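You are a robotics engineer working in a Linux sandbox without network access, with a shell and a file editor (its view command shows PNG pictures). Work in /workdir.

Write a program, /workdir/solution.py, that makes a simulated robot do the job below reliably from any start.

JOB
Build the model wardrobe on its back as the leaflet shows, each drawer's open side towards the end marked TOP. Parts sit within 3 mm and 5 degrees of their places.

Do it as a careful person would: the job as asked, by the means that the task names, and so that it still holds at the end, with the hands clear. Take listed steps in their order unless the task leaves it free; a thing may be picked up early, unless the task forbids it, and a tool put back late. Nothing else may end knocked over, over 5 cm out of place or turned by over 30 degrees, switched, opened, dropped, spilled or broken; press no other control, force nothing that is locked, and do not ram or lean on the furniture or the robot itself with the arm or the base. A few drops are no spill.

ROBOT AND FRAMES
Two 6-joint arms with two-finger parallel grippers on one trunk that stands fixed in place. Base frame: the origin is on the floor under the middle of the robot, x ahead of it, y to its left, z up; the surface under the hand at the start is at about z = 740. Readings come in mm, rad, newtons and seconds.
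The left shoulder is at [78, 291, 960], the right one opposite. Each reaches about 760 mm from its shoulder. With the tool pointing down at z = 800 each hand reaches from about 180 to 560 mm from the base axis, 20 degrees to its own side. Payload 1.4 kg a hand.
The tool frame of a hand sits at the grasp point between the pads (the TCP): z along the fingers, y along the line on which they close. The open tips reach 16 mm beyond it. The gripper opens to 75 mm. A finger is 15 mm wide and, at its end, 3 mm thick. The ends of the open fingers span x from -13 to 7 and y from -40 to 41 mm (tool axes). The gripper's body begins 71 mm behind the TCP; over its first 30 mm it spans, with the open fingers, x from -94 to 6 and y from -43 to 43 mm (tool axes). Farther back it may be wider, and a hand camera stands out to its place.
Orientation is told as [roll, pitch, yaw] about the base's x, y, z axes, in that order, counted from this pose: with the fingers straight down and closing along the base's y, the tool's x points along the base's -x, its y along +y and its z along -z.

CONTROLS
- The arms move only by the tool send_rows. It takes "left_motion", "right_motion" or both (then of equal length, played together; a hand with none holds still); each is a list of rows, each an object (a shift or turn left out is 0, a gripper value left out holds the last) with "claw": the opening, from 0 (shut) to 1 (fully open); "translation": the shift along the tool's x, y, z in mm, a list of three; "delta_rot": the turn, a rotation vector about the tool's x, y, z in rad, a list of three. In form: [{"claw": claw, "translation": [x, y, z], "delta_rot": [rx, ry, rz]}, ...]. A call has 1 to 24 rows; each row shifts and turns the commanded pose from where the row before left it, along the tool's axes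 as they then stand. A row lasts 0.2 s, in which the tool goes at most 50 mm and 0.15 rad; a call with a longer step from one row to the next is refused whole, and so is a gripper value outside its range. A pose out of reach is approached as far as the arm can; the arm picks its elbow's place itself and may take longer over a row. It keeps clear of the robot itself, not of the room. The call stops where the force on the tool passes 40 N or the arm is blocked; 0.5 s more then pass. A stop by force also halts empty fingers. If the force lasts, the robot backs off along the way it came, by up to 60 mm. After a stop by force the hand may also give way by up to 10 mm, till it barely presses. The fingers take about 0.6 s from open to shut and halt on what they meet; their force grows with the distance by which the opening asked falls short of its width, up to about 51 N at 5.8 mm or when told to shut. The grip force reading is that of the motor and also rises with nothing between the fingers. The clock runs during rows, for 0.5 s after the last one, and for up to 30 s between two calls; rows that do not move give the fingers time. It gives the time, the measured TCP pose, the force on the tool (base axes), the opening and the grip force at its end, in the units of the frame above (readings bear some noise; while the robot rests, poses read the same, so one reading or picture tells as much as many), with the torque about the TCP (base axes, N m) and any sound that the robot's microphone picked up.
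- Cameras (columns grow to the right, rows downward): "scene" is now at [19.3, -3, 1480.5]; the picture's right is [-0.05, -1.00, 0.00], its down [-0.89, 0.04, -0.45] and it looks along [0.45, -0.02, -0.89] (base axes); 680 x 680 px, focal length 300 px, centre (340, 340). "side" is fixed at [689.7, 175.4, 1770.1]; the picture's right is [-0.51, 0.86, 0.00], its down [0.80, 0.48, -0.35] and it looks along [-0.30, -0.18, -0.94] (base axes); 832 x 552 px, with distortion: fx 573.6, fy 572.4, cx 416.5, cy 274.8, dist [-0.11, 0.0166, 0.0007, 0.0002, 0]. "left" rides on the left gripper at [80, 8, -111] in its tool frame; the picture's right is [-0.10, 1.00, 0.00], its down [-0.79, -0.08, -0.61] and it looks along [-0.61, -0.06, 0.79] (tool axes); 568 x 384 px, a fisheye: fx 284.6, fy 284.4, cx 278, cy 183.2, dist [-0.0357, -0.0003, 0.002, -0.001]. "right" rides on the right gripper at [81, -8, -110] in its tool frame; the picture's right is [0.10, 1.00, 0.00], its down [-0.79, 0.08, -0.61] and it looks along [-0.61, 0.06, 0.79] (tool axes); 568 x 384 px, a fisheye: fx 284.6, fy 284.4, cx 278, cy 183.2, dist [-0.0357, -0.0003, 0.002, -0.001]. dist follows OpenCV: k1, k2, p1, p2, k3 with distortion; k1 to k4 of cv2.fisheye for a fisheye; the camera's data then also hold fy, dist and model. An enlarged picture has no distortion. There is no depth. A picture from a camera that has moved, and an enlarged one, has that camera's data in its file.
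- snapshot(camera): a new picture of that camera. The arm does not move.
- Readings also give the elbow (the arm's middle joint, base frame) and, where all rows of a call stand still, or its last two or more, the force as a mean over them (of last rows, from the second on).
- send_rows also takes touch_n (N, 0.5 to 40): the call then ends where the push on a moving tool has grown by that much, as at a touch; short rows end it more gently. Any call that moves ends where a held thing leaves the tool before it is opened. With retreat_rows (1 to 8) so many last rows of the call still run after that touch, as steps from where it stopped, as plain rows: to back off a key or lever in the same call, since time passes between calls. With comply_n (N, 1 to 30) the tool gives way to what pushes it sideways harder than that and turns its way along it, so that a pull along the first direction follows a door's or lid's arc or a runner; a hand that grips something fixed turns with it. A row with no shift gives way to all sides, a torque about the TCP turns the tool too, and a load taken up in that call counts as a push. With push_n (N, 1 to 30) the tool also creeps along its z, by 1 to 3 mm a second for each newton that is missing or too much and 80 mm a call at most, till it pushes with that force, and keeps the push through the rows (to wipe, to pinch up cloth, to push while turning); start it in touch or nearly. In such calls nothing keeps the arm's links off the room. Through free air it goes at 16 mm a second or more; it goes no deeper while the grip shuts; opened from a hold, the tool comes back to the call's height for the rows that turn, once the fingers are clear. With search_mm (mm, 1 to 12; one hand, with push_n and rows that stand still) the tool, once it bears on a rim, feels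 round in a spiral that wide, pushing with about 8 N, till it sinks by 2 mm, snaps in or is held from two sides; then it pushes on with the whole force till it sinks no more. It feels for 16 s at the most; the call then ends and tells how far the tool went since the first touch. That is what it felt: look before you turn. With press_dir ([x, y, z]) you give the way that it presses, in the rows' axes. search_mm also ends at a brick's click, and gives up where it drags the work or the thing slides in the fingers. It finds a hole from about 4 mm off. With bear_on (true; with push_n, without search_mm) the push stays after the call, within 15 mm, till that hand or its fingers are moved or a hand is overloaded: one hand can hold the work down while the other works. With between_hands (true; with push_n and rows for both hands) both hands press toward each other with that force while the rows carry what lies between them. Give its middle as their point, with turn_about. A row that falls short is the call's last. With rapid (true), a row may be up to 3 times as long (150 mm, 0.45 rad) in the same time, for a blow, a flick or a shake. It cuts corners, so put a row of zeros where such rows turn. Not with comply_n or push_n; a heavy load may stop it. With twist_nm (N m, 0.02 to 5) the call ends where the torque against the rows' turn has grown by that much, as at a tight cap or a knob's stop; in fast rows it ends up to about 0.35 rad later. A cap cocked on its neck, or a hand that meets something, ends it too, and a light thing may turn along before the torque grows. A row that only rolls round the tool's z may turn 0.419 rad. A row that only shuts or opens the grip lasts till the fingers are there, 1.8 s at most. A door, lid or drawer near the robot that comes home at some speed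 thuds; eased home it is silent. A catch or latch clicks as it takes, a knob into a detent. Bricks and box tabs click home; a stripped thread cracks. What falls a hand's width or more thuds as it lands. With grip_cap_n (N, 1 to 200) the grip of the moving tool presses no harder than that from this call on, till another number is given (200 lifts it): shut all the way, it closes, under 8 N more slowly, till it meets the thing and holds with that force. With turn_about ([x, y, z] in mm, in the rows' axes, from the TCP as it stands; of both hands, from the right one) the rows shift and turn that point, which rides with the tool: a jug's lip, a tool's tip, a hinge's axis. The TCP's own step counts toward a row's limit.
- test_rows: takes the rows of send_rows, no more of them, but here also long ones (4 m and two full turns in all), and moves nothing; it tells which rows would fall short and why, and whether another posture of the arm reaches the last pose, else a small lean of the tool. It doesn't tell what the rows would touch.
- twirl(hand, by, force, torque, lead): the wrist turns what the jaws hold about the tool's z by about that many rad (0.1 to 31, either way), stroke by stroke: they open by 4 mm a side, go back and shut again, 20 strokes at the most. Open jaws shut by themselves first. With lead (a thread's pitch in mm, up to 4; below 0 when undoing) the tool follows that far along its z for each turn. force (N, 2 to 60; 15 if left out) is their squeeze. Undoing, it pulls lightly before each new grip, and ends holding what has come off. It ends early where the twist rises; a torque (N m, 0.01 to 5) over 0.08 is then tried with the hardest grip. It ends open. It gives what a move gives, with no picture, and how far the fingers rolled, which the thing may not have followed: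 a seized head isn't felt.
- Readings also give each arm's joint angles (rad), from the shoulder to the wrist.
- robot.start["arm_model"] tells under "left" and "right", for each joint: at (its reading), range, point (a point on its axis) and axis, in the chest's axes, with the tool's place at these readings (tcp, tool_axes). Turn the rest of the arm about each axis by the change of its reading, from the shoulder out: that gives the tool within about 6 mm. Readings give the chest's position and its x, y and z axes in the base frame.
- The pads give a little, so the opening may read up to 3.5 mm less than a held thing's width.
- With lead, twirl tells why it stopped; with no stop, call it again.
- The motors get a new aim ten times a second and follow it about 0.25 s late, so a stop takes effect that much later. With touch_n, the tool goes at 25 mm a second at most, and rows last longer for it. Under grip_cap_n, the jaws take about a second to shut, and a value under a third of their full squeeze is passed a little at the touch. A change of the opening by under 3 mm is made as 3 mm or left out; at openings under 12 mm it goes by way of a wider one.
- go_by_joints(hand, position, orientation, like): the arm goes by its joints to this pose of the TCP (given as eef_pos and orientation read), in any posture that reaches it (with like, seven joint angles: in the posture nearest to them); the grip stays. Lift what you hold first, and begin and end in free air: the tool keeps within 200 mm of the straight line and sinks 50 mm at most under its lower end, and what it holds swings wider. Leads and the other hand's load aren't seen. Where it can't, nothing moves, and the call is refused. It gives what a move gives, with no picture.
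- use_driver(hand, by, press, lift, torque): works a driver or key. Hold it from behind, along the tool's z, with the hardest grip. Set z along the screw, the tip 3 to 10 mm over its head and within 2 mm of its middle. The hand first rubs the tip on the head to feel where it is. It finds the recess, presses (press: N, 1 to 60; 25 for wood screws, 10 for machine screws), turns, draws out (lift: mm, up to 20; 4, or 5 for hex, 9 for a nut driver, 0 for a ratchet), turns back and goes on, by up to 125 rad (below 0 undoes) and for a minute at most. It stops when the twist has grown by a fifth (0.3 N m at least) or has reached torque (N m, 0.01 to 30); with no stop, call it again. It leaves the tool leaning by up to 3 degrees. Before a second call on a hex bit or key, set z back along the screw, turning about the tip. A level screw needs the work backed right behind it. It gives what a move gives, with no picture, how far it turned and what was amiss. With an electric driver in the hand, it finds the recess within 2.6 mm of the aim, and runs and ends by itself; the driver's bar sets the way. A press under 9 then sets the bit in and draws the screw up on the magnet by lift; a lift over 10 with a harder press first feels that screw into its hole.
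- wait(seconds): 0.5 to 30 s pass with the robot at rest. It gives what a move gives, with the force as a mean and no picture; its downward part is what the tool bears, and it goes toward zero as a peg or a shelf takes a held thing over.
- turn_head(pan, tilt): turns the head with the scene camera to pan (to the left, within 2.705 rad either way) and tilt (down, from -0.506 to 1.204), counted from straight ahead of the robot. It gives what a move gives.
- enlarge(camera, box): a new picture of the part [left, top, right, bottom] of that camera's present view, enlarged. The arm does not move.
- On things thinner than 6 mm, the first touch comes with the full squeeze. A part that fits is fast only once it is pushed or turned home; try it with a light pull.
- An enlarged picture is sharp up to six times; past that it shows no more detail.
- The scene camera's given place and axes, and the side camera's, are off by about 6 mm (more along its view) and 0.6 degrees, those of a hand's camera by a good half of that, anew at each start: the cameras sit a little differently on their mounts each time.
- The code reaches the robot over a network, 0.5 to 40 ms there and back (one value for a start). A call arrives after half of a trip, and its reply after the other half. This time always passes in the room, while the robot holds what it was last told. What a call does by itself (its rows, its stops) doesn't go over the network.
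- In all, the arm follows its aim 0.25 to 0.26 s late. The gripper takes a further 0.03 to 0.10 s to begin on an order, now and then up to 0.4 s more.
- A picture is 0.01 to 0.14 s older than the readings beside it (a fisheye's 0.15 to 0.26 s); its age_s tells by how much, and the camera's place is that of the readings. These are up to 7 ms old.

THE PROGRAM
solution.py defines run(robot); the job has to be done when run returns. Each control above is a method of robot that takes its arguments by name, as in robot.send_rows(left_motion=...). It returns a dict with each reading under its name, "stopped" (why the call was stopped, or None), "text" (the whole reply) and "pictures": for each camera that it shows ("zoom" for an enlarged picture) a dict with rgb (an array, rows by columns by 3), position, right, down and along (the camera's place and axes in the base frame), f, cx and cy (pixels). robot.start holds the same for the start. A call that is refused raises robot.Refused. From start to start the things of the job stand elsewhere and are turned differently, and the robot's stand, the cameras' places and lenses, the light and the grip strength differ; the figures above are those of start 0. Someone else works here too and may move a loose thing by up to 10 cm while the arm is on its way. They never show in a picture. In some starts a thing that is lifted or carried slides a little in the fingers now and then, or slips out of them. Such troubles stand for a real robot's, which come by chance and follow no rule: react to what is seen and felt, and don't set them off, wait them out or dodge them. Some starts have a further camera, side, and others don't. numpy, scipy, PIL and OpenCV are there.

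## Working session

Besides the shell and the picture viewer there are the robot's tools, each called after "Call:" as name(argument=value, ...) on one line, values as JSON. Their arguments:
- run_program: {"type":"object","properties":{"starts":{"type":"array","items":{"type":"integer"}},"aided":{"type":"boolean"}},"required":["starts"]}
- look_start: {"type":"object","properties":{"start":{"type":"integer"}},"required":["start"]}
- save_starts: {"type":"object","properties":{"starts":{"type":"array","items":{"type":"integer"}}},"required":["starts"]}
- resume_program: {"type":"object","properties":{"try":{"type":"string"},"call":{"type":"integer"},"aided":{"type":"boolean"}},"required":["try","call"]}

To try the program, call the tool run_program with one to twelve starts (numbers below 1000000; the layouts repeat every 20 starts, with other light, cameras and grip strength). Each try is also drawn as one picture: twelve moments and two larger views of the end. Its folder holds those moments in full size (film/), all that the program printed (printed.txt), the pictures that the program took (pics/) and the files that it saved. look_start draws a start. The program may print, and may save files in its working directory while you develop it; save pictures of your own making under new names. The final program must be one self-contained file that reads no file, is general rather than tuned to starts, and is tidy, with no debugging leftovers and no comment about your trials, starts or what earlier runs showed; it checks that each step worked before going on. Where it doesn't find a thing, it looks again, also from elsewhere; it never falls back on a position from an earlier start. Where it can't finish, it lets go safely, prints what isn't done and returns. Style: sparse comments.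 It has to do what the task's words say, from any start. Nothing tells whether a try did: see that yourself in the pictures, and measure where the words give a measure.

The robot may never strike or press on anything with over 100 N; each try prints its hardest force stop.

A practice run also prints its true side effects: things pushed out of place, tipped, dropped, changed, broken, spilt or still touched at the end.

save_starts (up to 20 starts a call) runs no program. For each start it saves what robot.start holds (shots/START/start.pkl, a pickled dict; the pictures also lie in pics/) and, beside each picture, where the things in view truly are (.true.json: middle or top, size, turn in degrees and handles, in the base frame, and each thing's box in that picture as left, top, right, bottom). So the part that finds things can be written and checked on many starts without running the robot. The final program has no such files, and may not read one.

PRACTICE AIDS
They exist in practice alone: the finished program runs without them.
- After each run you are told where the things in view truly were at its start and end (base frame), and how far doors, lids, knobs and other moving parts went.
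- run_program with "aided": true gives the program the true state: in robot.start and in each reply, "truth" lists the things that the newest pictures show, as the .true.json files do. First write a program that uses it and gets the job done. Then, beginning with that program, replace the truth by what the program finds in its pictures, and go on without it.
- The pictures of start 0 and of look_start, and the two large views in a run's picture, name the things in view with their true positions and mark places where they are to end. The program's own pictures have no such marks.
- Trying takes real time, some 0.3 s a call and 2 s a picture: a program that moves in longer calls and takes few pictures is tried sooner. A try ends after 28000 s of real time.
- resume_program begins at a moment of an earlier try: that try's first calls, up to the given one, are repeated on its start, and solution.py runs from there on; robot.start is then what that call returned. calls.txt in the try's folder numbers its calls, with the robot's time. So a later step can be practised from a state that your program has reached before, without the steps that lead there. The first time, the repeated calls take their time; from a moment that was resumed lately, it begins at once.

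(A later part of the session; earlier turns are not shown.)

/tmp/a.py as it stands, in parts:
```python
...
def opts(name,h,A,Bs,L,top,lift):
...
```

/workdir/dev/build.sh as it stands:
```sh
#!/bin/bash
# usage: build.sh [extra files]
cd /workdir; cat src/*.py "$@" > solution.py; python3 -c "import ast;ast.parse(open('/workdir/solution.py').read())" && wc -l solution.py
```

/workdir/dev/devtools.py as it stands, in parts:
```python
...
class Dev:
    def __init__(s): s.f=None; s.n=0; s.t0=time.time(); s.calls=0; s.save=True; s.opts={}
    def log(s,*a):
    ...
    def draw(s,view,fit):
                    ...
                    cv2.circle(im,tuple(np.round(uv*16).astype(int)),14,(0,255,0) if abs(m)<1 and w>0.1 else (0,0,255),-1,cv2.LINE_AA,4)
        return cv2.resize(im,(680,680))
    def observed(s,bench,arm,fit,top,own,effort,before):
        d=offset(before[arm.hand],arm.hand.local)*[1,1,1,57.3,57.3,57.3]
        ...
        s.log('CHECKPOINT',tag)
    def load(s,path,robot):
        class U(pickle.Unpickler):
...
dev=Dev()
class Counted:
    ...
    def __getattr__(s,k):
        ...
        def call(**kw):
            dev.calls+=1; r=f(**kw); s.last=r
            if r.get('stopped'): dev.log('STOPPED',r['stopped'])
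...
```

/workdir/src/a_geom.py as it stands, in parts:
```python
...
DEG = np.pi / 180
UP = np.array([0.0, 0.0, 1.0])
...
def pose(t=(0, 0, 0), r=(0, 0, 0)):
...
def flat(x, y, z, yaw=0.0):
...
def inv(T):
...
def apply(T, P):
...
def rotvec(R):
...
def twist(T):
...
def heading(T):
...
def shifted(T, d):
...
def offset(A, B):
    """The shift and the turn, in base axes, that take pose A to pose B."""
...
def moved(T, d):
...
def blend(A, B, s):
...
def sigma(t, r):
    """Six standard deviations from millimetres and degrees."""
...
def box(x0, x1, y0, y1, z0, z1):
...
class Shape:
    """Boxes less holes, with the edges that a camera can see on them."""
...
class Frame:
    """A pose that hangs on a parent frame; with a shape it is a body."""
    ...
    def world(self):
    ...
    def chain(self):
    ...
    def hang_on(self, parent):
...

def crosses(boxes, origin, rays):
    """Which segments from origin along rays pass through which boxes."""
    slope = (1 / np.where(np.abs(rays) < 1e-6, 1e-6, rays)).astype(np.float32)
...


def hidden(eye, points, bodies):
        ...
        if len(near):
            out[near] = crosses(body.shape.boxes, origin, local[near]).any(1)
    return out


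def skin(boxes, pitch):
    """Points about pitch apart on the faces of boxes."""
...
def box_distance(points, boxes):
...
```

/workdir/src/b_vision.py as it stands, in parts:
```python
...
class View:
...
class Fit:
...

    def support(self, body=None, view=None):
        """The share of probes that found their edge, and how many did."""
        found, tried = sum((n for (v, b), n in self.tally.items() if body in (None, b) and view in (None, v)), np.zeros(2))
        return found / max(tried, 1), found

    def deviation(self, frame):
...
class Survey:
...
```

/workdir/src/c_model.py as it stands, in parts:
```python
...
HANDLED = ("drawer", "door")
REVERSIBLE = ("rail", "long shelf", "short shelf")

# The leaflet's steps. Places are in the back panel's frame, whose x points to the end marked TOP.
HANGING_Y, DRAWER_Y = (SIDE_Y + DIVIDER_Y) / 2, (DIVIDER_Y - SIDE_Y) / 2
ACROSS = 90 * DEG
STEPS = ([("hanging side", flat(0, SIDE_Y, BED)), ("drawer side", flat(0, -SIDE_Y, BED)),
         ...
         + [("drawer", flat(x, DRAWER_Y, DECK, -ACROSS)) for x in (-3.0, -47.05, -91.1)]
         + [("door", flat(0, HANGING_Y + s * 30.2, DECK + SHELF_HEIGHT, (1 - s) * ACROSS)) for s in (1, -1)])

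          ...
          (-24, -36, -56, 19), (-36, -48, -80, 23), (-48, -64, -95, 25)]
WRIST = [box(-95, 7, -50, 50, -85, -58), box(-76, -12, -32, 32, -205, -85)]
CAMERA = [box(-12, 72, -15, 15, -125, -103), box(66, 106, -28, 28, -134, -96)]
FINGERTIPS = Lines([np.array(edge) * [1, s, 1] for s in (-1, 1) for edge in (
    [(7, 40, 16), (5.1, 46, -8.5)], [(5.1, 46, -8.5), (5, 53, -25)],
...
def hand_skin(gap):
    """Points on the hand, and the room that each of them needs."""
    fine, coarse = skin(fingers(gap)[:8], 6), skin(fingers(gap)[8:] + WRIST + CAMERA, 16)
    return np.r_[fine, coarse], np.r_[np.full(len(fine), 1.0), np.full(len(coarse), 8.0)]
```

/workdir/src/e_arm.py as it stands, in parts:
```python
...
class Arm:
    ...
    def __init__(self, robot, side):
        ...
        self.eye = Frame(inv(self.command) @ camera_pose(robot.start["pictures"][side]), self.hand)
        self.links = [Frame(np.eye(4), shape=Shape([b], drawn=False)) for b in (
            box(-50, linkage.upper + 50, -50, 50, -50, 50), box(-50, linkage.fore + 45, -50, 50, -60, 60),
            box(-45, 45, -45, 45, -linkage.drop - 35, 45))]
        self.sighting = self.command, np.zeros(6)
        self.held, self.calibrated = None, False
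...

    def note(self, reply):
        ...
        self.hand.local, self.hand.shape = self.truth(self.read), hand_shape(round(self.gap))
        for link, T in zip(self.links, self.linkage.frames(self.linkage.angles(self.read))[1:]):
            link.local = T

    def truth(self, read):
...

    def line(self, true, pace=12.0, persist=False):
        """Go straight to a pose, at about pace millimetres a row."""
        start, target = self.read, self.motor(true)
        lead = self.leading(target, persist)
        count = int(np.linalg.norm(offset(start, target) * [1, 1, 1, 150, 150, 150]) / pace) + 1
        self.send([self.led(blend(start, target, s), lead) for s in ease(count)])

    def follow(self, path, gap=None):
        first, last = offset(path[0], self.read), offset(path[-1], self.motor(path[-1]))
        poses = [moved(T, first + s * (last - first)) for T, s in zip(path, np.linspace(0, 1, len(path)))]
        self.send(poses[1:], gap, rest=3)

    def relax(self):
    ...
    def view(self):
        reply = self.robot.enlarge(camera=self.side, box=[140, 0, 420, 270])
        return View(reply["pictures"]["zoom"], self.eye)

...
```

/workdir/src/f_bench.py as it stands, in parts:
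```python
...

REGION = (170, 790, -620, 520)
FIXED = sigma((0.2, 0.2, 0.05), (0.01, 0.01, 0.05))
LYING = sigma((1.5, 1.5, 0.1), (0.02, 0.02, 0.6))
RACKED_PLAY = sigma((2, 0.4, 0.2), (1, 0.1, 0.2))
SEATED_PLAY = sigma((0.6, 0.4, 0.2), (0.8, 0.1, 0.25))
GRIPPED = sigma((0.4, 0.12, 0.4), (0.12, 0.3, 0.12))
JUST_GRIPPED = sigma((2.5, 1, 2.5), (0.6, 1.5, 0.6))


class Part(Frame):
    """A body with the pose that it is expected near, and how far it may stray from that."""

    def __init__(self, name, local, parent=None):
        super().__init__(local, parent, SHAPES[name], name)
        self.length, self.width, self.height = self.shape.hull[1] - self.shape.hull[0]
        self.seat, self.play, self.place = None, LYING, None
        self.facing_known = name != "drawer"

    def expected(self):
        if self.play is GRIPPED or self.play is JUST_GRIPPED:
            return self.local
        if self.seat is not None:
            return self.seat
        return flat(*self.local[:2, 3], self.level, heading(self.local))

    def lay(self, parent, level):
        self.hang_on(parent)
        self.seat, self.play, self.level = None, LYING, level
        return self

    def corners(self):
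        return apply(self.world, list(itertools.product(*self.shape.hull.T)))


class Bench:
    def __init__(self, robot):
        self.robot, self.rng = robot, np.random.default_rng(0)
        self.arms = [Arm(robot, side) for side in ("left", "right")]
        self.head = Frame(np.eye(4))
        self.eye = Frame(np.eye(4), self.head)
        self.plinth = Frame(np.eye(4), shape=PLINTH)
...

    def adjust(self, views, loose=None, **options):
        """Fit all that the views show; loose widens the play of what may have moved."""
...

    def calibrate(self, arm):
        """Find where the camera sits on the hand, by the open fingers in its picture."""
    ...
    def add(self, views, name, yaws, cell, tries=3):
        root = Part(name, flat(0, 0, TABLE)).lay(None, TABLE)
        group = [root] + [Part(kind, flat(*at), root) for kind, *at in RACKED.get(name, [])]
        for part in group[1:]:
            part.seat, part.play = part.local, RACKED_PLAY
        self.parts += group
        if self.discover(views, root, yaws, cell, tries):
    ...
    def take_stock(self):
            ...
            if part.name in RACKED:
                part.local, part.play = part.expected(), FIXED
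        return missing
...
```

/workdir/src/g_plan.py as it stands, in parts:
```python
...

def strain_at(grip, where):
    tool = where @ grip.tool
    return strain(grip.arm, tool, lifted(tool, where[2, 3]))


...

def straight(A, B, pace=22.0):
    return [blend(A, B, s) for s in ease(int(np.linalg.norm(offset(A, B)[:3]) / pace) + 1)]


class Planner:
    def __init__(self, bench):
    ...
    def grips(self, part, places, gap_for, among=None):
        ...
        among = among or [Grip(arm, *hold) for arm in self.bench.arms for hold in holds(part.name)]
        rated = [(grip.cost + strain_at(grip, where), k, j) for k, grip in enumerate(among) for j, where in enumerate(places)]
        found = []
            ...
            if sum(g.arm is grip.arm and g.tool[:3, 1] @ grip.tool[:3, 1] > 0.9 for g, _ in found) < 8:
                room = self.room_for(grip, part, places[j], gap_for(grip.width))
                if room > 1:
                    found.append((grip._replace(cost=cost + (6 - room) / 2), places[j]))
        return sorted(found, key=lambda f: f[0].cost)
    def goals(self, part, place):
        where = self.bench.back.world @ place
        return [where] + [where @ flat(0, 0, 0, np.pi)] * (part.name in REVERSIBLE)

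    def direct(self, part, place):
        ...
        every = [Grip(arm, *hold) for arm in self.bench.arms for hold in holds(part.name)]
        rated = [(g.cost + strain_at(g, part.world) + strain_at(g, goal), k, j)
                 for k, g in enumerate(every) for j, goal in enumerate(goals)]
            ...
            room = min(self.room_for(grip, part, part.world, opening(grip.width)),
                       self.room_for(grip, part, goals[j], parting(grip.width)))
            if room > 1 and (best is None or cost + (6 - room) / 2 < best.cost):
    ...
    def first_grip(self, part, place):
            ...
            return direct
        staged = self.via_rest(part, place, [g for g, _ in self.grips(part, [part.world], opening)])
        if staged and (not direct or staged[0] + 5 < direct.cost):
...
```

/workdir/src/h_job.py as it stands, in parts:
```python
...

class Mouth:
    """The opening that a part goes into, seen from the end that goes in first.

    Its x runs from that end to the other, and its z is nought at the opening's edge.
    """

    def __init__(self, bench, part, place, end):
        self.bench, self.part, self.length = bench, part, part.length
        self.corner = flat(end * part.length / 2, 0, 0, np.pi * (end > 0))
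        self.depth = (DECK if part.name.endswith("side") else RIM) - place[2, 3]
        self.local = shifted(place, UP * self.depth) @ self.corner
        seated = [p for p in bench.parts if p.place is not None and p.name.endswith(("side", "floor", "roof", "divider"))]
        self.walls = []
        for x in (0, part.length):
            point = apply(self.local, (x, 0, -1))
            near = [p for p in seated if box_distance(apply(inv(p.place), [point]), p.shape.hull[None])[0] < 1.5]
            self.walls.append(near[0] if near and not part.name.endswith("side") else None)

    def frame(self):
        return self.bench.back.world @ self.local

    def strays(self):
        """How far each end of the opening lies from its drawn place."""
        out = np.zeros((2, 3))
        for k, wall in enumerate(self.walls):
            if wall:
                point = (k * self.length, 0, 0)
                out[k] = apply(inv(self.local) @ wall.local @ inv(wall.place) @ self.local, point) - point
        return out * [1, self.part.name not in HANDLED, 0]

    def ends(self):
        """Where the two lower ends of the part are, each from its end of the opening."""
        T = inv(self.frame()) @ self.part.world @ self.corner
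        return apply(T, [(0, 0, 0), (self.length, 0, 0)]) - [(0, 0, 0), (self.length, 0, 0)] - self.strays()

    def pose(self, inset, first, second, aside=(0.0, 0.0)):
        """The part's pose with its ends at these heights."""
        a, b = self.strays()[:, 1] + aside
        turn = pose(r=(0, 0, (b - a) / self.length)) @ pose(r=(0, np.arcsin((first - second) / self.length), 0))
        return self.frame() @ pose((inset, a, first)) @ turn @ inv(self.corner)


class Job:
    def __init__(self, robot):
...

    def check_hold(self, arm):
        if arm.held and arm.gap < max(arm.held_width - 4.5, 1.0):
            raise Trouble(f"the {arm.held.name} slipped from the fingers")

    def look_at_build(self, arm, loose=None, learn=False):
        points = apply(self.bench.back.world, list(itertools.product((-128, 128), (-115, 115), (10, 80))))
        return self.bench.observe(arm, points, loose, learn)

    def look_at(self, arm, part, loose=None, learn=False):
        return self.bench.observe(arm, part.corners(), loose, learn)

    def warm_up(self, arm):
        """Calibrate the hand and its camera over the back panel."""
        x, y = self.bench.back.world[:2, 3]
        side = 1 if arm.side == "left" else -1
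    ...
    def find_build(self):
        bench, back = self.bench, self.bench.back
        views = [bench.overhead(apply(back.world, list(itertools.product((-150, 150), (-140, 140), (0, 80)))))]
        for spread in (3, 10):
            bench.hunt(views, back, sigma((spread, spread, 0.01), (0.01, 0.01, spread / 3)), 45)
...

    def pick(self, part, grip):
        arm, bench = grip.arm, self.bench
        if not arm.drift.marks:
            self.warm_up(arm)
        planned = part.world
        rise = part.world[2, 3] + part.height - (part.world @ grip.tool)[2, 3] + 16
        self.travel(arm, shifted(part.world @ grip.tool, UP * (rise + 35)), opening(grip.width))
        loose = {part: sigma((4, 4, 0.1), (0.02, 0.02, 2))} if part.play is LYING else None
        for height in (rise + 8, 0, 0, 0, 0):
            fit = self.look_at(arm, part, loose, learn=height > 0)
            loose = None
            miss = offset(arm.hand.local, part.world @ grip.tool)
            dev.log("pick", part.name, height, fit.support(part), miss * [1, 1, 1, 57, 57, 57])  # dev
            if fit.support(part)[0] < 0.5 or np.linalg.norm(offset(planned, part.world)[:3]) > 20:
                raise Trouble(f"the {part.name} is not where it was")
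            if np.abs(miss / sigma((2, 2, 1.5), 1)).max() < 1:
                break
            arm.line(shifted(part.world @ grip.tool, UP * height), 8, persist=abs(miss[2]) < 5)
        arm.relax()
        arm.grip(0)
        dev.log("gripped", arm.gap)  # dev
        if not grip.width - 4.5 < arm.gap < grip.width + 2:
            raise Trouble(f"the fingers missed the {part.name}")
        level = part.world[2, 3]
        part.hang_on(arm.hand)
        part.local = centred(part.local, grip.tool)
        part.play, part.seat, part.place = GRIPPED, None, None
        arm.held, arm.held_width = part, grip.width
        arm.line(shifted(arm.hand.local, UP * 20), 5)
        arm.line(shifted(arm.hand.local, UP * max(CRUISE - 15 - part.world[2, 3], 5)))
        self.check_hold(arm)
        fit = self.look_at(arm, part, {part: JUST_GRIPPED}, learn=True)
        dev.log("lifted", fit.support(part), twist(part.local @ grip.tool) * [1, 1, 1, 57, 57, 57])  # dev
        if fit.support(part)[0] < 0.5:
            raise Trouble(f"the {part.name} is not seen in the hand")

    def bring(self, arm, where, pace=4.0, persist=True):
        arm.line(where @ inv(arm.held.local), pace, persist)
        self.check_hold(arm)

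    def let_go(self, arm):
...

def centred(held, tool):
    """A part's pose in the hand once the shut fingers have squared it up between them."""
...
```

```bash
cd /workdir && python3 - <<'E'
import re
def sub(path, old, new, count=1):
    s=open(path).read(); assert old in s, (path, old); open(path,'w').write(s.replace(old,new,count))

# --- geometry: a box that holds the eye hides nothing
sub('src/a_geom.py','''def crosses(boxes, origin, rays):
    """Which segments from origin along rays pass through which boxes."""''','''def crosses(boxes, origin, rays):
    """Which segments from origin along rays pass through which boxes."""''')
sub('src/a_geom.py','''            out[near] = crosses(body.shape.boxes, origin, local[near]).any(1)''',
'''            apart = ((origin < body.shape.boxes[:, 0]) | (origin > body.shape.boxes[:, 1])).any(1)
            out[near] = crosses(body.shape.boxes[apart], origin, local[near]).any(1)''')

sub('src/c_model.py','''WRIST = [box(-95, 7, -50, 50, -85, -58), box(-76, -12, -32, 32, -205, -85)]
CAMERA = [box(-12, 72, -15, 15, -125, -103), box(66, 106, -28, 28, -134, -96)]
''','''WRIST = [box(-95, 7, -42, 42, -85, -58), box(-73, -15, -29, 29, -190, -85),
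         box(-15, 64, -8, 8, -124, -110), box(66, 100, -17, 17, -130, -98)]
LINKS = [(pose(), [box(-35, 299, -36, 36, -35, 35)]),
         (pose(r=(0, 0.24, 0)), [box(-30, 45, -37, 37, -30, 84), box(45, 200, -24, 24, 34, 84), box(200, 272, -30, 30, 30, 88)]),
         (pose(), [box(-30, 30, -30, 30, -100, 0), box(30, 65, -30, 30, -104, -44)])]
''')
sub('src/c_model.py',"skin(fingers(gap)[8:] + WRIST + CAMERA, 16)","skin(fingers(gap)[8:] + [b + [[-6], [6]] for b in WRIST], 16)")

sub('src/e_arm.py','''        self.links = [Frame(np.eye(4), shape=Shape([b], drawn=False)) for b in (
            box(-50, linkage.upper + 50, -50, 50, -50, 50), box(-50, linkage.fore + 45, -50, 50, -60, 60),
            box(-45, 45, -45, 45, -linkage.drop - 35, 45))]
''','''        self.links = [Frame(np.eye(4), shape=Shape(boxes, drawn=False)) for _, boxes in LINKS]
''')
sub('src/e_arm.py','''        for link, T in zip(self.links, self.linkage.frames(self.linkage.angles(self.read))[1:]):
            link.local = T
''','''        for link, (bend, _), T in zip(self.links, LINKS, self.linkage.frames(self.linkage.angles(self.hand.local))[1:]):
            link.local = T @ bend
''')
sub('src/e_arm.py','''    def line(self, true, pace=12.0, persist=False):
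        """Go straight to a pose, at about pace millimetres a row."""
        start, target = self.read, self.motor(true)
        lead = self.leading(target, persist)
        count = int(np.linalg.norm(offset(start, target) * [1, 1, 1, 150, 150, 150]) / pace) + 1
        self.send([self.led(blend(start, target, s), lead) for s in ease(count)])
''','''    def line(self, true, pace=12.0, persist=False):
        """Go straight to a pose, at about pace millimetres a row."""
        start, target = self.read, self.motor(true)
        lead = self.leading(target, persist)
        self.send([self.led(T, lead) for T in straight(start, target, pace)])
        dev.moved(self, target)  # dev

    def slide(self, true, pace):
        """Go to a pose without easing the push on what the tool touches."""
        target = self.motor(true)
        self.send(straight(self.command, self.led(target, self.leading(target)), pace))
''')
sub('src/e_arm.py','''box=[140, 0, 420, 270])''','''box=[110, 0, 450, 280])''')
open('src/e_arm.py','a').write('''

def straight(A, B, pace=22.0):
    return [blend(A, B, s) for s in ease(int(np.linalg.norm(offset(A, B) * np.repeat([1, 150], 3)) / pace) + 1)]
''')
sub('src/g_plan.py','''def straight(A, B, pace=22.0):
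    return [blend(A, B, s) for s in ease(int(np.linalg.norm(offset(A, B)[:3]) / pace) + 1)]


''','')

s=open('src/f_bench.py').read()
a=s.index('REGION ='); b=s.index('class Bench:')
s=s[:a]+'''REGION = (170, 790, -620, 520)

# How far a part strays from its expected pose as a rule, and how far to search when it isn't there.
Freedom = collections.namedtuple("Freedom", "play roam")
FIXED = Freedom(sigma((0.2, 0.2, 0.05), (0.01, 0.01, 0.05)), None)
LYING = Freedom(sigma((0.5, 0.5, 0.1), (0.02, 0.02, 0.2)), sigma((5, 5, 0.01), (0.01, 0.01, 2.5)))
IN_RACK = Freedom(sigma((2, 0.4, 0.2), (1, 0.1, 0.2)), sigma((6, 0.3, 0.1), (2, 0.05, 0.1)))
WOBBLY = Freedom(sigma((0.6, 0.4, 0.2), (1.0, 0.1, 0.2)), sigma((0.5, 0.3, 0.3), (6, 0.02, 0.1)))
SEATED = Freedom(sigma((0.6, 0.5, 0.25), (0.6, 0.1, 0.25)), sigma((1, 0.5, 4), (1, 1.5, 0.3)))


def gripped(local):
    """Between the pads a part can slide along them, and turn about the line on which they close."""
    shut = np.abs(local[1, :3]) > 0.7
    return Freedom(sigma(np.where(shut, 0.15, 0.5), np.where(shut, 0.4, 0.2)),
                   sigma(np.where(shut, 0.3, 4), np.where(shut, 3, 0.3)))


def leaning(angle):
    """How a board stands in its groove when it leans by this angle."""
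    foot = -np.sign(angle) * THICK / 2
    slid = np.sign(angle) * max((DECK - BED) * np.tan(abs(angle)) - (GROOVE - THICK / 2), 0)
    return pose((0, foot + slid, 0), (angle, 0, 0)) @ pose((0, -foot, 0))


class Part(Frame):
    """A body with the pose that it is expected near, and how far it may stray from that."""

    def __init__(self, name, local, parent=None):
        super().__init__(local, parent, SHAPES[name], name)
        self.length, self.width, self.height = self.shape.hull[1] - self.shape.hull[0]
        self.seat, self.freedom, self.place = local, LYING, None
        self.facing_known = name != "drawer"

    def error(self):
        return twist(inv(self.place) @ self.local)

    def expected(self):
        if self.freedom is WOBBLY:
            return self.place @ leaning(self.error()[3])
        if self.freedom is LYING:
            d = offset(self.seat, self.local)
            return moved(self.seat, [d[0], d[1], 0, 0, 0, 0] + np.r_[0, 0, 0, 0, 0, d[5]])
        return self.seat

    def rest(self, parent, freedom, seat=None):
        self.hang_on(parent)
        self.freedom, self.place = freedom, None
        self.local = self.seat = self.local if seat is None else seat

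    def corners(self):
        return apply(self.world, list(itertools.product(*self.shape.hull.T)))


'''+s[b:]
a=s.index('    def adjust('); b=s.index('    def calibrate(')
s=s[:a]+'''    def adjust(self, views, loose=None, prior=None):
        """Fit all that the views show; loose widens the play of what may have moved."""
        wanted = self.in_view(views)
        spread = {p: p.freedom.play for p in wanted} | (loose or {})
        return Fit(views, wanted, self.bodies(), spread, {p: p.expected() for p in wanted} | (prior or {}))

    def hunt(self, views, frame, spread, reach=30):
        """Search for one frame by the edges that move with it."""
        wanted = [p for p in self.in_view(views) if any((frame in p.chain()) != (frame in v.frame.chain()) for v in views)]
        search(views, wanted, self.bodies(), {frame: spread}, self.rng, reach)

    def improve(self, fit, views, frame, spread, loose, prior, coarse=False):
        """Search for a frame, and keep the new fit if clearly more edges agree with it."""
        before = {f: f.local for f in fit.frames + [frame]}
        if coarse:
            self.hunt([v.halved() for v in views], frame, spread, 45)
        self.hunt(views, frame, spread / (3 if coarse else 1), 40)
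        trial = self.adjust(views, loose | {frame: spread / 2}, prior | {frame: frame.local})
        dev.log("      improve", frame.name, fit.worth(), trial.worth(), offset(before[frame], frame.local) * [1, 1, 1, 57, 57, 57])  # dev
        if trial.worth() > fit.worth() + 12:
            if isinstance(frame, Part) and frame.freedom not in (LYING, WOBBLY):
                frame.seat = frame.local
            prior[frame] = frame.expected() if isinstance(frame, Part) else frame.local
            return trial
        for f, T in before.items():
            f.local = T
        return fit

    def review(self, fit, views, loose, prior, suspects=()):
        """Search for the parts that don't show where they are expected."""
        for part in sorted(self.in_view(views), key=lambda p: len(p.chain())):
            share, found = fit.support(part)
            if part.freedom.roam is not None and (part in suspects or share < 0.8 and fit.tried(part) - found > 14):
                fit = self.improve(fit, views, part, part.freedom.roam, loose, prior)
        return fit

    def observe(self, arm, points, suspects=(), learn=False):
        """Look with the head and the hand, and bring the hand and all that is in view up to date."""
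        dev.before(self, arm, points, suspects, learn)  # dev
        views = top, own = self.overhead(points), arm.view()
        guess = arm.hand.local
        doubt = np.repeat(np.linalg.norm(arm.drift.predict(arm.read)[1].reshape(2, 3), axis=1) / 1.4, 3)
        loose, prior = {arm.hand: doubt * 1.5 if learn else sigma(1.2, 0.35)}, {arm.hand: guess}
        if doubt[0] > 3:
            self.hunt([own.halved()], arm.hand, doubt * 0.7, 45)
        if learn:
            self.hunt([own], arm.hand, sigma(1.8, 0.5))
        fit = self.adjust(views, loose, prior)
        if fit.support(view=own)[0] < 0.7:
            fit = self.improve(fit, views, arm.hand, sigma(1.8, 0.5), loose, prior)
        fit = self.review(fit, views, loose, prior, suspects)
        if fit.support(view=own)[0] < 0.6:
            fit = self.review(self.improve(fit, views, arm.hand, np.maximum(doubt, sigma(5, 1.5)), loose, prior, True), views, loose, prior)
        share, found = fit.support(view=own)
        dev.observed(self, arm, fit, top, own, guess)  # dev
        if share < 0.55 or found < 60:
            arm.hand.local = guess
            raise Trouble("the hand camera's picture doesn't match the bench")
        if arm.held and np.abs(twist(inv(arm.held.seat) @ arm.held.local) / arm.held.freedom.play).max() > 2.5:
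            arm.held.seat = arm.held.local
        arm.sighted(learn)
        return fit

'''+s[b:]
s=s.replace('''        root = Part(name, flat(0, 0, TABLE)).lay(None, TABLE)
''','''        root = Part(name, flat(0, 0, TABLE))
''').replace('''            part.seat, part.play = part.local, RACKED_PLAY
''','''            part.freedom = IN_RACK
''').replace('''part.local, part.play = part.expected(), FIXED''','''part.rest(None, FIXED, part.expected())''')
s=s.replace('''frame.freedom not in (LYING, WOBBLY)''','''frame.freedom is not LYING and frame.freedom is not WOBBLY''')
s=s.replace('''            d = offset(self.seat, self.local)
            return moved(self.seat, [d[0], d[1], 0, 0, 0, 0] + np.r_[0, 0, 0, 0, 0, d[5]])
''','''            turn = self.local[:2, :3] @ self.seat[:2, :3].T
            shift = self.local[:2, 3] - self.seat[:2, 3]
            return moved(self.seat, np.r_[shift, 0, 0, 0, np.arctan2(turn[1, 0] - turn[0, 1], np.trace(turn))])
''')
open('src/f_bench.py','w').write(s)

sub('src/b_vision.py','''    def support(self, body=None, view=None):
        """The share of probes that found their edge, and how many did."""
        found, tried = sum((n for (v, b), n in self.tally.items() if body in (None, b) and view in (None, v)), np.zeros(2))
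        return found / max(tried, 1), found
''','''    def count(self, body=None, view=None):
        return sum((n for (v, b), n in self.tally.items() if body in (None, b) and view in (None, v)), np.zeros(2))

    def tried(self, body):
        return self.count(body)[1]

    def support(self, body=None, view=None):
        """The share of probes that found their edge, and how many did."""
        found, tried = self.count(body, view)
        return found / max(tried, 1), found

    def worth(self):
        found, tried = self.count()
        return 2 * found - tried
''')
E
```

```text
(no output)
```

```bash
cd /workdir && python3 - <<'E'
def sub(path, old, new, count=1):
    s=open(path).read(); assert old in s, (path, old); open(path,'w').write(s.replace(old,new,count))
P='src/g_plan.py'
sub(P,'''def strain_at(grip, where):
    tool = where @ grip.tool
    return strain(grip.arm, tool, lifted(tool, where[2, 3]))
''','''def strain_at(grip, where, tilted=None):
    tool = where @ grip.tool
    return strain(grip.arm, tool, lifted(tool if tilted is None else tilted @ grip.tool, where[2, 3]))
''')
sub(P,'''        rated = [(grip.cost + strain_at(grip, where), k, j) for k, grip in enumerate(among) for j, where in enumerate(places)]''',
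'''        rated = [(grip.cost + strain_at(grip, *where), k, j) for k, grip in enumerate(among) for j, where in enumerate(places)]''')
sub(P,'''self.room_for(grip, part, places[j], gap_for(grip.width))''','''self.room_for(grip, part, places[j][0], gap_for(grip.width))''')
sub(P,'''(6 - room) / 2), places[j]))''','''(6 - room) / 2), places[j][0]))''')
sub(P,'''        where = self.bench.back.world @ place
        return [where] + [where @ flat(0, 0, 0, np.pi)] * (part.name in REVERSIBLE)
''','''        """The poses in which the part may end, each with the pose in which it is tilted to go in."""
        back, dip = self.bench.back.world, np.sign(place[1, 3] - DIVIDER_Y) * (part.name in BETWEEN) * 15 / part.length
        ways = [place] + [place @ flat(0, 0, 0, np.pi)] * (part.name in REVERSIBLE)
        return [(back @ way, back @ moved(way, np.array([0, 0, 0, dip, 0, 0]))) for way in ways]
''')
sub(P,'strain_at(g, goal), k, j)','strain_at(g, *goal), k, j)')
sub(P,'self.room_for(grip, part, goals[j], parting','self.room_for(grip, part, goals[j][0], parting')
sub(P,'self.grips(part, [part.world], opening)','self.grips(part, [[part.world]], opening)')
sub('src/c_model.py','''REVERSIBLE = ("rail", "long shelf", "short shelf")
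''','''REVERSIBLE = ("rail", "long shelf", "short shelf")
BETWEEN = REVERSIBLE + ("drawer",)
SIDES = ("hanging side", "drawer side")
WALLS = SIDES + ("roof", "floor", "divider")
''')
sub('src/c_model.py','for s in (1, -1)])','for s in (-1, 1)])')

s=open('src/h_job.py').read()
a=s.index('class Mouth:'); b=s.index('class Job:')
s=s[:a]+'''class Mouth:
    """The opening that a part goes into, seen from the end that goes in first.

    Its x runs from that end to the other, and its z is nought at the opening's edge.
    """

    def __init__(self, bench, part, place, end):
        self.bench, self.part, self.length = bench, part, part.length
        self.corner = flat(end * part.length / 2, 0, 0, np.pi * (end > 0))
        self.depth = (DECK if part.name in SIDES else RIM) - place[2, 3]
        self.local = shifted(place, UP * self.depth) @ self.corner
        standing = [p for p in bench.parts if p.place is not None and p.name in WALLS and part.name not in SIDES]
        self.walls = [next((p for p in standing if box_distance(apply(inv(p.place) @ self.local, [(x, 0, -1)]), p.shape.hull[None]) < 1.5),
                           None) for x in (0, part.length)]
        self.firm = self.walls[0] is None or self.walls[0].name not in SIDES

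    def frame(self):
        return self.bench.back.world @ self.local

    def strays(self):
        """How far each end of the opening lies from its drawn place."""
        out = np.zeros((2, 3))
        for k, wall in enumerate(self.walls):
            if wall:
                point = (k * self.length, 0, 0)
                out[k] = apply(inv(self.local) @ wall.local @ inv(wall.place) @ self.local, point) - point
        return out * [1, self.part.name not in HANDLED, 0]

    def ends(self):
        """Where the two lower ends of the part are, each from its end of the opening."""
        T = inv(self.frame()) @ self.part.world @ self.corner
        return apply(T, [(0, 0, 0), (self.length, 0, 0)]) - [(0, 0, 0), (self.length, 0, 0)] - self.strays()

    def inset(self):
        return self.ends()[0, 0] + self.strays()[0, 0]

    def pose(self, inset, first, second, aside=(0.0, 0.0)):
        """The part's pose with its ends at these heights."""
        a, b = self.strays()[:, 1] + aside
        turn = pose(r=(0, 0, (b - a) / self.length)) @ pose(r=(0, np.arcsin((first - second) / self.length), 0))
        return self.frame() @ pose((inset, a, first)) @ turn @ inv(self.corner)


'''+s[b:]
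a=s.index('    def check_hold('); b=s.index('    def warm_up(')
s=s[:a]+'''    def check_hold(self, arm):
        if arm.held and arm.gap < max(arm.held_width - 4.5, 1.0):
            raise Trouble(f"the {arm.held.name} slipped from the fingers")

    def build_corners(self, margin=0):
        return apply(self.bench.back.world, list(itertools.product((-128 - margin, 128 + margin), (-115 - margin, 115 + margin), (10, 80))))

    def look_at_build(self, arm, suspects=(), learn=False):
        return self.bench.observe(arm, self.build_corners(), suspects, learn)

    def look_at(self, arm, part, suspects=(), learn=False):
        return self.bench.observe(arm, part.corners(), suspects, learn)

'''+s[b:]
s=s.replace('''        views = [bench.overhead(apply(back.world, list(itertools.product((-150, 150), (-140, 140), (0, 80)))))]
''','''        views = [bench.overhead(self.build_corners(25))]
''')
a=s.index('    def pick('); b=s.index('def centred(')
s=s[:a]+'''    def pick(self, part, grip):
        arm = grip.arm
        if not arm.drift.marks:
            self.warm_up(arm)
        planned = part.world
        rise = part.corners()[:, 2].max() - (part.world @ grip.tool)[2, 3] + 16
        self.travel(arm, shifted(part.world @ grip.tool, UP * (rise + 35)), opening(grip.width))
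        for k, height in enumerate((rise + 8, 0, 0, 0, 0)):
            fit = self.look_at(arm, part, [part] * (k == 0), learn=k == 0)
            miss = offset(arm.hand.local, part.world @ grip.tool)
            dev.log("pick", part.name, height, fit.support(part), miss * [1, 1, 1, 57, 57, 57])  # dev
            if fit.support(part)[0] < 0.5 or np.linalg.norm(offset(planned, part.world)[:3]) > 20:
                raise Trouble(f"the {part.name} is not where it was")
            if np.abs(miss / sigma(2, 1)).max() < 1 or k == 4:
                break
            arm.line(shifted(part.world @ grip.tool, UP * height), 8)
        arm.relax()
        arm.grip(0)
        dev.log("gripped", arm.gap)  # dev
        if not grip.width - 4.5 < arm.gap < grip.width + 2:
            raise Trouble(f"the fingers missed the {part.name}")
        held = centred(inv(arm.hand.local) @ part.world, grip.tool)
        part.rest(arm.hand, gripped(held), held)
        arm.held, arm.held_width = part, grip.width
        arm.line(shifted(arm.hand.local, UP * 20), 5)
        arm.line(shifted(arm.hand.local, UP * max(CRUISE - 15 - part.corners()[:, 2].min(), 5)))
        self.check_hold(arm)
        fit = self.look_at(arm, part, [part], learn=True)
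        dev.log("lifted", fit.support(part), twist(part.local @ grip.tool) * [1, 1, 1, 57, 57, 57])  # dev
        if fit.support(part)[0] < 0.5:
            raise Trouble(f"the {part.name} is not seen in the hand")

    def bring(self, arm, where, pace=4.0, persist=False):
        arm.line(where @ inv(arm.held.local), pace, persist)
        self.check_hold(arm)

    def let_go(self, arm):
        arm.relax()
        arm.held.rest(None, SEATED)
        arm.held = None
        arm.grip(parting(arm.held_width))

    def rise_from(self, arm, part):
        arm.line(shifted(arm.hand.local, UP * (max(part.corners()[:, 2].max(), TABLE + RIM) + 38 - arm.hand.local[2, 3])), 8)

    def set_down(self, arm, spot):
        part = arm.held
        self.travel(arm, shifted(spot, UP * 25) @ inv(part.local))
        self.look_at(arm, part, [part], learn=True)
        for height in (4, -2, -2, -2.5, -3):
            self.bring(arm, shifted(spot, UP * height), 4, persist=height < 0)
            self.look_at(arm, part)
            miss = twist(inv(spot) @ part.world)
            dev.log("set down", height, miss * [1, 1, 1, 57, 57, 57])  # dev
            if miss[2] < 0.9 and np.abs(miss[3:5]).max() < 1.5 * DEG:
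                break
        self.let_go(arm)
        part.rest(None, LYING, flat(*part.local[:2, 3], spot[2, 3], heading(part.local)))
        self.rise_from(arm, part)

    # ---- putting in

    def line_up(self, arm, mouth, goal, watch, within=0.6, aside=0.0):
        """Bring the part to a pose in which it hangs free, with the watched ends in line."""
        for attempt in range(4):
            self.bring(arm, mouth.pose(*goal, aside), persist=attempt > 1)
            self.look_at_build(arm)
            ends = mouth.ends()
            dev.log("line up", goal, ends.ravel(), mouth.strays()[:, :2].ravel(), arm.force)  # dev
            if (np.abs(ends[watch, 1] - aside).max(initial=0) < within + 0.1 * attempt
                    and abs(mouth.inset() - goal[0]) < 2.6 and np.abs(ends[:, 2] - goal[1:]).max() < 3):
                return

    def work_in(self, arm, mouth, goal, watch, passed, aside=0.0):
        """Press toward a pose, feeling from side to side with the watched ends, until the part has passed."""
        sway = np.zeros(2)
        for attempt in range(4):
            where = mouth.pose(*goal, aside + sway) @ inv(arm.held.local)
            arm.slide(where, 0.5) if attempt else arm.line(where, 2)
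            self.check_hold(arm)
            self.look_at_build(arm)
            ends = mouth.ends()
            dev.log("work in", goal, sway, ends.ravel(), mouth.strays()[:, :2].ravel(), arm.force)  # dev
            if passed(ends):
                return True
            off = ends[watch, 1] - aside
            sway[watch] = -np.sign(off + 0.3 * np.sign(sway[watch])) * (1.0 + 0.5 * attempt)
        return False

    def gate(self, arm, mouth, before, beyond, watch, passed, aside=0.0):
        for _ in range(4):
            self.line_up(arm, mouth, before, watch, aside=aside)
            if passed(mouth.ends()) or self.work_in(arm, mouth, beyond, watch, passed, aside):
                return
        raise Trouble(f"the {mouth.part.name} doesn't go in")

    def put_in_groove(self, arm, mouth):
        self.gate(arm, mouth, (5, 3, 10), (5, -4.5, 6), [0], lambda e: e[0, 2] < -1.5)
        self.gate(arm, mouth, (-2, -3, 4), (-2.5, -7, -7), [1], lambda e: e[:, 2].max() < -3.5)

    def put_in_slots(self, arm, mouth):
        push = -3.0 if mouth.firm else -1.0
        self.line_up(arm, mouth, (7, 6, 21), [0], 2)
        self.gate(arm, mouth, (7, -6, 9), (push, -6, 9), [0], lambda e: e[0, 0] < 1.5 and e[0, 2] < -1.5)
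        self.gate(arm, mouth, (push, -6, 5), (push, -9, -6), [1], lambda e: e[:, 2].max() < -1.5)
        if mouth.firm:
            self.lower(arm, mouth, -2.0, -mouth.depth / 2)
            self.lower(arm, mouth, -2.0, 0.5 - mouth.depth)
            return
        # Low down, a push on a side would lever it over: the board slides the last of the way by itself.
        for height in (-28, -45, -55):
            for _ in range(3):
                self.lower(arm, mouth, 0, height)
                if height == -55 or abs(mouth.inset()) < 0.9:
                    break

    def lower(self, arm, mouth, inset, height, aside=0.0):
        self.bring(arm, mouth.pose(inset, height, height, aside), 4)
        self.look_at_build(arm)
        dev.log("down", height, mouth.ends().ravel(), mouth.strays()[:, :2].ravel(), arm.force)  # dev

    def put_in_bay(self, arm, mouth):
        self.gate(arm, mouth, (4, 4, 15), (4, -5, 6), [0], lambda e: e[0, 2] < -1.5)
        self.gate(arm, mouth, (-3, -5, 5), (-3, -6, -4), [1], lambda e: e[:, 2].max() < -1.5)
        self.gate(arm, mouth, (-2, -5, -3), (-2, -18, -15), [0, 1], lambda e: e[:, 2].max() < -11)
        self.lower(arm, mouth, -2.0, -mouth.depth / 2)
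        self.lower(arm, mouth, -2.0, 0.5 - mouth.depth)

    def put_on_shelves(self, arm, mouth):
        outward = np.sign(mouth.local[1, 1])
        first = mouth.local[1, 3] < HANGING_Y
        aside, rests = (3.0 * outward, -mouth.depth) if first else (-2.5 * outward, 3.8 - mouth.depth)
        self.gate(arm, mouth, (5, 4, 16), (5, rests, 7), [0], lambda e: e[0, 2] < -2, aside)
        self.gate(arm, mouth, (-3, rests + 1, 4), (-3, rests - 1, rests - 2), [1], lambda e: e[:, 2].max() < -3, aside)
        for attempt in range(5):
            reach = -(2.0 + attempt) if first else 0.3 + 0.4 * attempt
            arm.slide(mouth.pose(0, -1 - mouth.depth, -1 - mouth.depth, reach * outward) @ inv(arm.held.local), 0.8)
            self.look_at_build(arm)
            ends = mouth.ends()
            dev.log("door", reach, ends.ravel(), mouth.strays()[:, :2].ravel(), arm.force)  # dev
            if (ends[:, 1] * outward).max() < 0 if first else ends[:, 2].max() < 1.5 - mouth.depth:
                break

    def insert(self, arm, place):
        part, bench = arm.held, self.bench
        mouth = min((Mouth(bench, part, place, end) for end in (-1, 1)), key=lambda m: self.awkwardness(arm, m))
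        self.travel(arm, mouth.pose(6, 22, 35) @ inv(part.local))
        self.look_at_build(arm, [part], learn=True)
        dev.log("hover", mouth.ends().ravel())  # dev
        ways = {"drawer": self.put_in_bay, "door": self.put_on_shelves} | dict.fromkeys(SIDES, self.put_in_groove)
        ways.get(part.name, self.put_in_slots)(arm, mouth)
        self.let_go(arm)
        part.rest(bench.back, WOBBLY if part.name in SIDES else SEATED, place)
        part.place = place
        self.settle(arm, part)
        self.rise_from(arm, part)

    def awkwardness(self, arm, mouth):
        tool = mouth.pose(5, 20, 33) @ inv(arm.held.local)
        return 100 * (not mouth.firm) + min(strain(arm, tool), 50) + np.arccos(-tool[2, 2])

    def settle(self, arm, part):
        """Rock a board between the parted fingers until it has dropped into its groove."""
        middle = arm.hand.local
        for attempt in range(4):
            fit = self.look_at_build(arm, [part])
            dev.log("settle", part.name, fit.support(part), part.error() * [1, 1, 1, 57, 57, 57])  # dev
            if seated(part) or part.name in SIDES or part.name not in WALLS:
                return
            middle = moved(middle, np.r_[middle[:3, 1] * apply(inv(middle), part.corners())[:, 1].mean(), 0, 0, 0])
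            reach = (arm.gap - arm.held_width) / 2 + 2.5 + attempt
            for aside in (reach, -reach, 0):
                arm.line(middle @ pose((0, aside, 0)), 1.5)

    def inspect(self):
        bench = self.bench
        self.step_back(self.active)
        views = [bench.overhead(self.build_corners())]
        placed = [p for p in bench.parts if p.place is not None]
        fit = bench.review(bench.adjust(views), views, {}, {}, [p for p in placed if p.name in SIDES])
        dev.shown(fit, views[0])  # dev
        for part in placed:
            if not seated(part) or fit.support(part)[0] < 0.7:  # dev
                dev.log("UNSEATED", part.name, fit.support(part), part.error() * [1, 1, 1, 57, 57, 57])  # dev
        for part in placed:
            if part.name in SIDES and abs(part.error()[3]) > 2 * DEG:
                self.straighten(part)

    def step_back(self, arm):
        y = 330 if arm.side == "left" else -370
        T = arm.hand.local
        swing = np.arctan2(y - arm.linkage.base[1], 320 - arm.linkage.base[0])
        roll = np.clip(arm.linkage.angles(T)[5], -1.2, 1.2)
        self.travel(arm, flat(320, y, 930, swing + roll) @ DOWN)

    def straighten(self, side):
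        """Push a leaning side upright with the shut fingers."""
        arm = self.bench.arms[int(side.world[1, 3] < self.bench.back.world[1, 3])]
        upright = self.bench.back.world @ side.place
        way = np.sign(side.error()[3])

        def beside(angle, gap, height):
            top = apply(leaning(angle), (0, 0, side.height))[1]
            where = upright @ flat(-25, top - way * (THICK / 2 + 5 + gap), side.height + 16 + height)
            return max((where @ flat(0, 0, 0, turn) @ DOWN for turn in (0, np.pi)), key=arm.linkage.room)

        self.travel(arm, beside(side.error()[3], 4, 25), 0)
        for height in (6, -7):
            self.look_at_build(arm, learn=height > 0)
            arm.line(beside(side.error()[3], 4, height), 5)
        for angle in (1, 0, -1):
            arm.line(beside(angle * way * DEG, 0, -7), 2)
            self.look_at_build(arm, [side])
            dev.log("straighten", side.error() * [1, 1, 1, 57, 57, 57], arm.force)  # dev
            if side.error()[3] * way < 1.5 * DEG:
                break
        arm.line(beside(0, 3, -7), 4)
        self.rise_from(arm, side)

    def fit_in(self, name, place):
        planner, bench = self.planner, self.bench
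        for _ in range(3):
            plans = [(p, planner.first_grip(p, place)) for p in bench.parts if p.name == name and p.place is None]
            part, grip = min(((p, g) for p, g in plans if g), key=lambda o: o[1].cost)
            dev.log("PLAN", name, grip.arm.side, grip.cost, grip.tool[:3, 3], grip.tool[:3, 2], grip.tool[:3, 1])  # dev
            self.pick(part, grip)
            arm = grip.arm
            now = Grip(arm, inv(part.local), grip.width, 0.0)
            fitting = planner.grips(part, planner.goals(part, place), parting, [now])
            if fitting:
                self.insert(arm, inv(bench.back.world) @ fitting[0][1])
                return self.inspect()
            self.set_down(arm, planner.via_rest(part, place, [now])[2])
            dev.checkpoint(self, "set down " + name)  # dev

    def prepare(self):
        bench = self.bench
        for arm in bench.arms:
            self.park(arm)
        bench.face_table()
        missing = bench.take_stock()
        dev.log("missing", missing)  # dev
        self.warm_up(bench.arms[0])
        self.draw_near()

    def build(self):
        while self.done < dev.opts.get("upto", len(STEPS)):
            dev.checkpoint(self, STEPS[self.done][0])  # dev
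            self.fit_in(*STEPS[self.done])
            self.done += 1
        self.park(self.active)


def seated(part):
    middle = (0, 0, part.height / 2)
    error = inv(part.place) @ part.local
    turn = rotvec(error) * [part.name != "rail", 1, 1]
    return np.linalg.norm(apply(error, middle) - middle) < 2.2 and np.linalg.norm(turn) < 3 * DEG


'''+s[b:]
open('src/h_job.py','w').write(s)

D='dev/devtools.py'
s=open(D).read()
a=s.index('    def observed('); b=s.index('    def load(')
s=s[:a]+'''    def before(s,bench,arm,points,suspects,learn):
        s.held=arm.held.local if arm.held else None
        if s.save: s.dump((bench,arm,points,suspects,learn,s.zooms),'st%04d.pkl'%(s.calls+2),True)
    def moved(s,arm,target):
        s.miss=offset(target,arm.read)*[1,1,1,57.3,57.3,57.3]
    def observed(s,bench,arm,fit,top,own,guess):
        d=offset(guess,arm.hand.local)*[1,1,1,57.3,57.3,57.3]
        s.log('   obs top %.2f/%d own %.2f/%d'%(*fit.support(view=top),*fit.support(view=own)),'held %.2f/%d'%fit.support(arm.held) if arm.held else '','dh',d.round(1),(twist(inv(s.held)@arm.held.local)*[1,1,1,57.3,57.3,57.3]).round(1) if arm.held else '','motor',s.miss.round(1))
        if s.save: cv2.imwrite('o%04d.jpg'%s.calls,np.hstack([s.draw(top,fit),s.draw(own,fit)]),[cv2.IMWRITE_JPEG_QUALITY,80])
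    def shown(s,fit,view):
        if s.save: cv2.imwrite('i%04d.jpg'%s.calls,s.draw(view,fit),[cv2.IMWRITE_JPEG_QUALITY,80])
    def dump(s,what,path,light=False):
        class P(pickle.Pickler):
            def persistent_id(_,o):
                if isinstance(o,Counted): return 'robot'
                if light and isinstance(o,View): return 'robot'
                if isinstance(o,Freedom):
                    for k,v in globals().items():
                        if o is v and k.isupper(): return k
                if isinstance(o,Shape):
                    for k,v in SHAPES.items():
                        if v is o: return 'S'+k
                if isinstance(o,type) and globals().get(o.__name__) is o and o.__module__==Dev.__module__: return o.__name__
        with open(path,'wb') as f: P(f).dump(what)
    def checkpoint(s,job,tag):
        s.dump(job,'ck%04d.pkl'%s.calls); s.log('CHECKPOINT',tag)
'''+s[b:]
s=s.replace("s.save=True;","s.save=True; s.zooms=0; s.miss=np.zeros(6);").replace("dev.calls+=1; r=f(**kw); s.last=r","dev.calls+=1; dev.zooms+=k=='enlarge'; r=f(**kw); s.last=r")
s=s.replace("return cv2.resize(im,(680,680))","return cv2.resize(im,(im.shape[1]*680//im.shape[0],680))")
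open(D,'w').write(s)
E
echo '{"upto":17}' > dev/cfg.json && dev/build.sh dev/devtools.py && rm -rf runs/00[2-9]* runs/010*
```

```text
1805 solution.py
```

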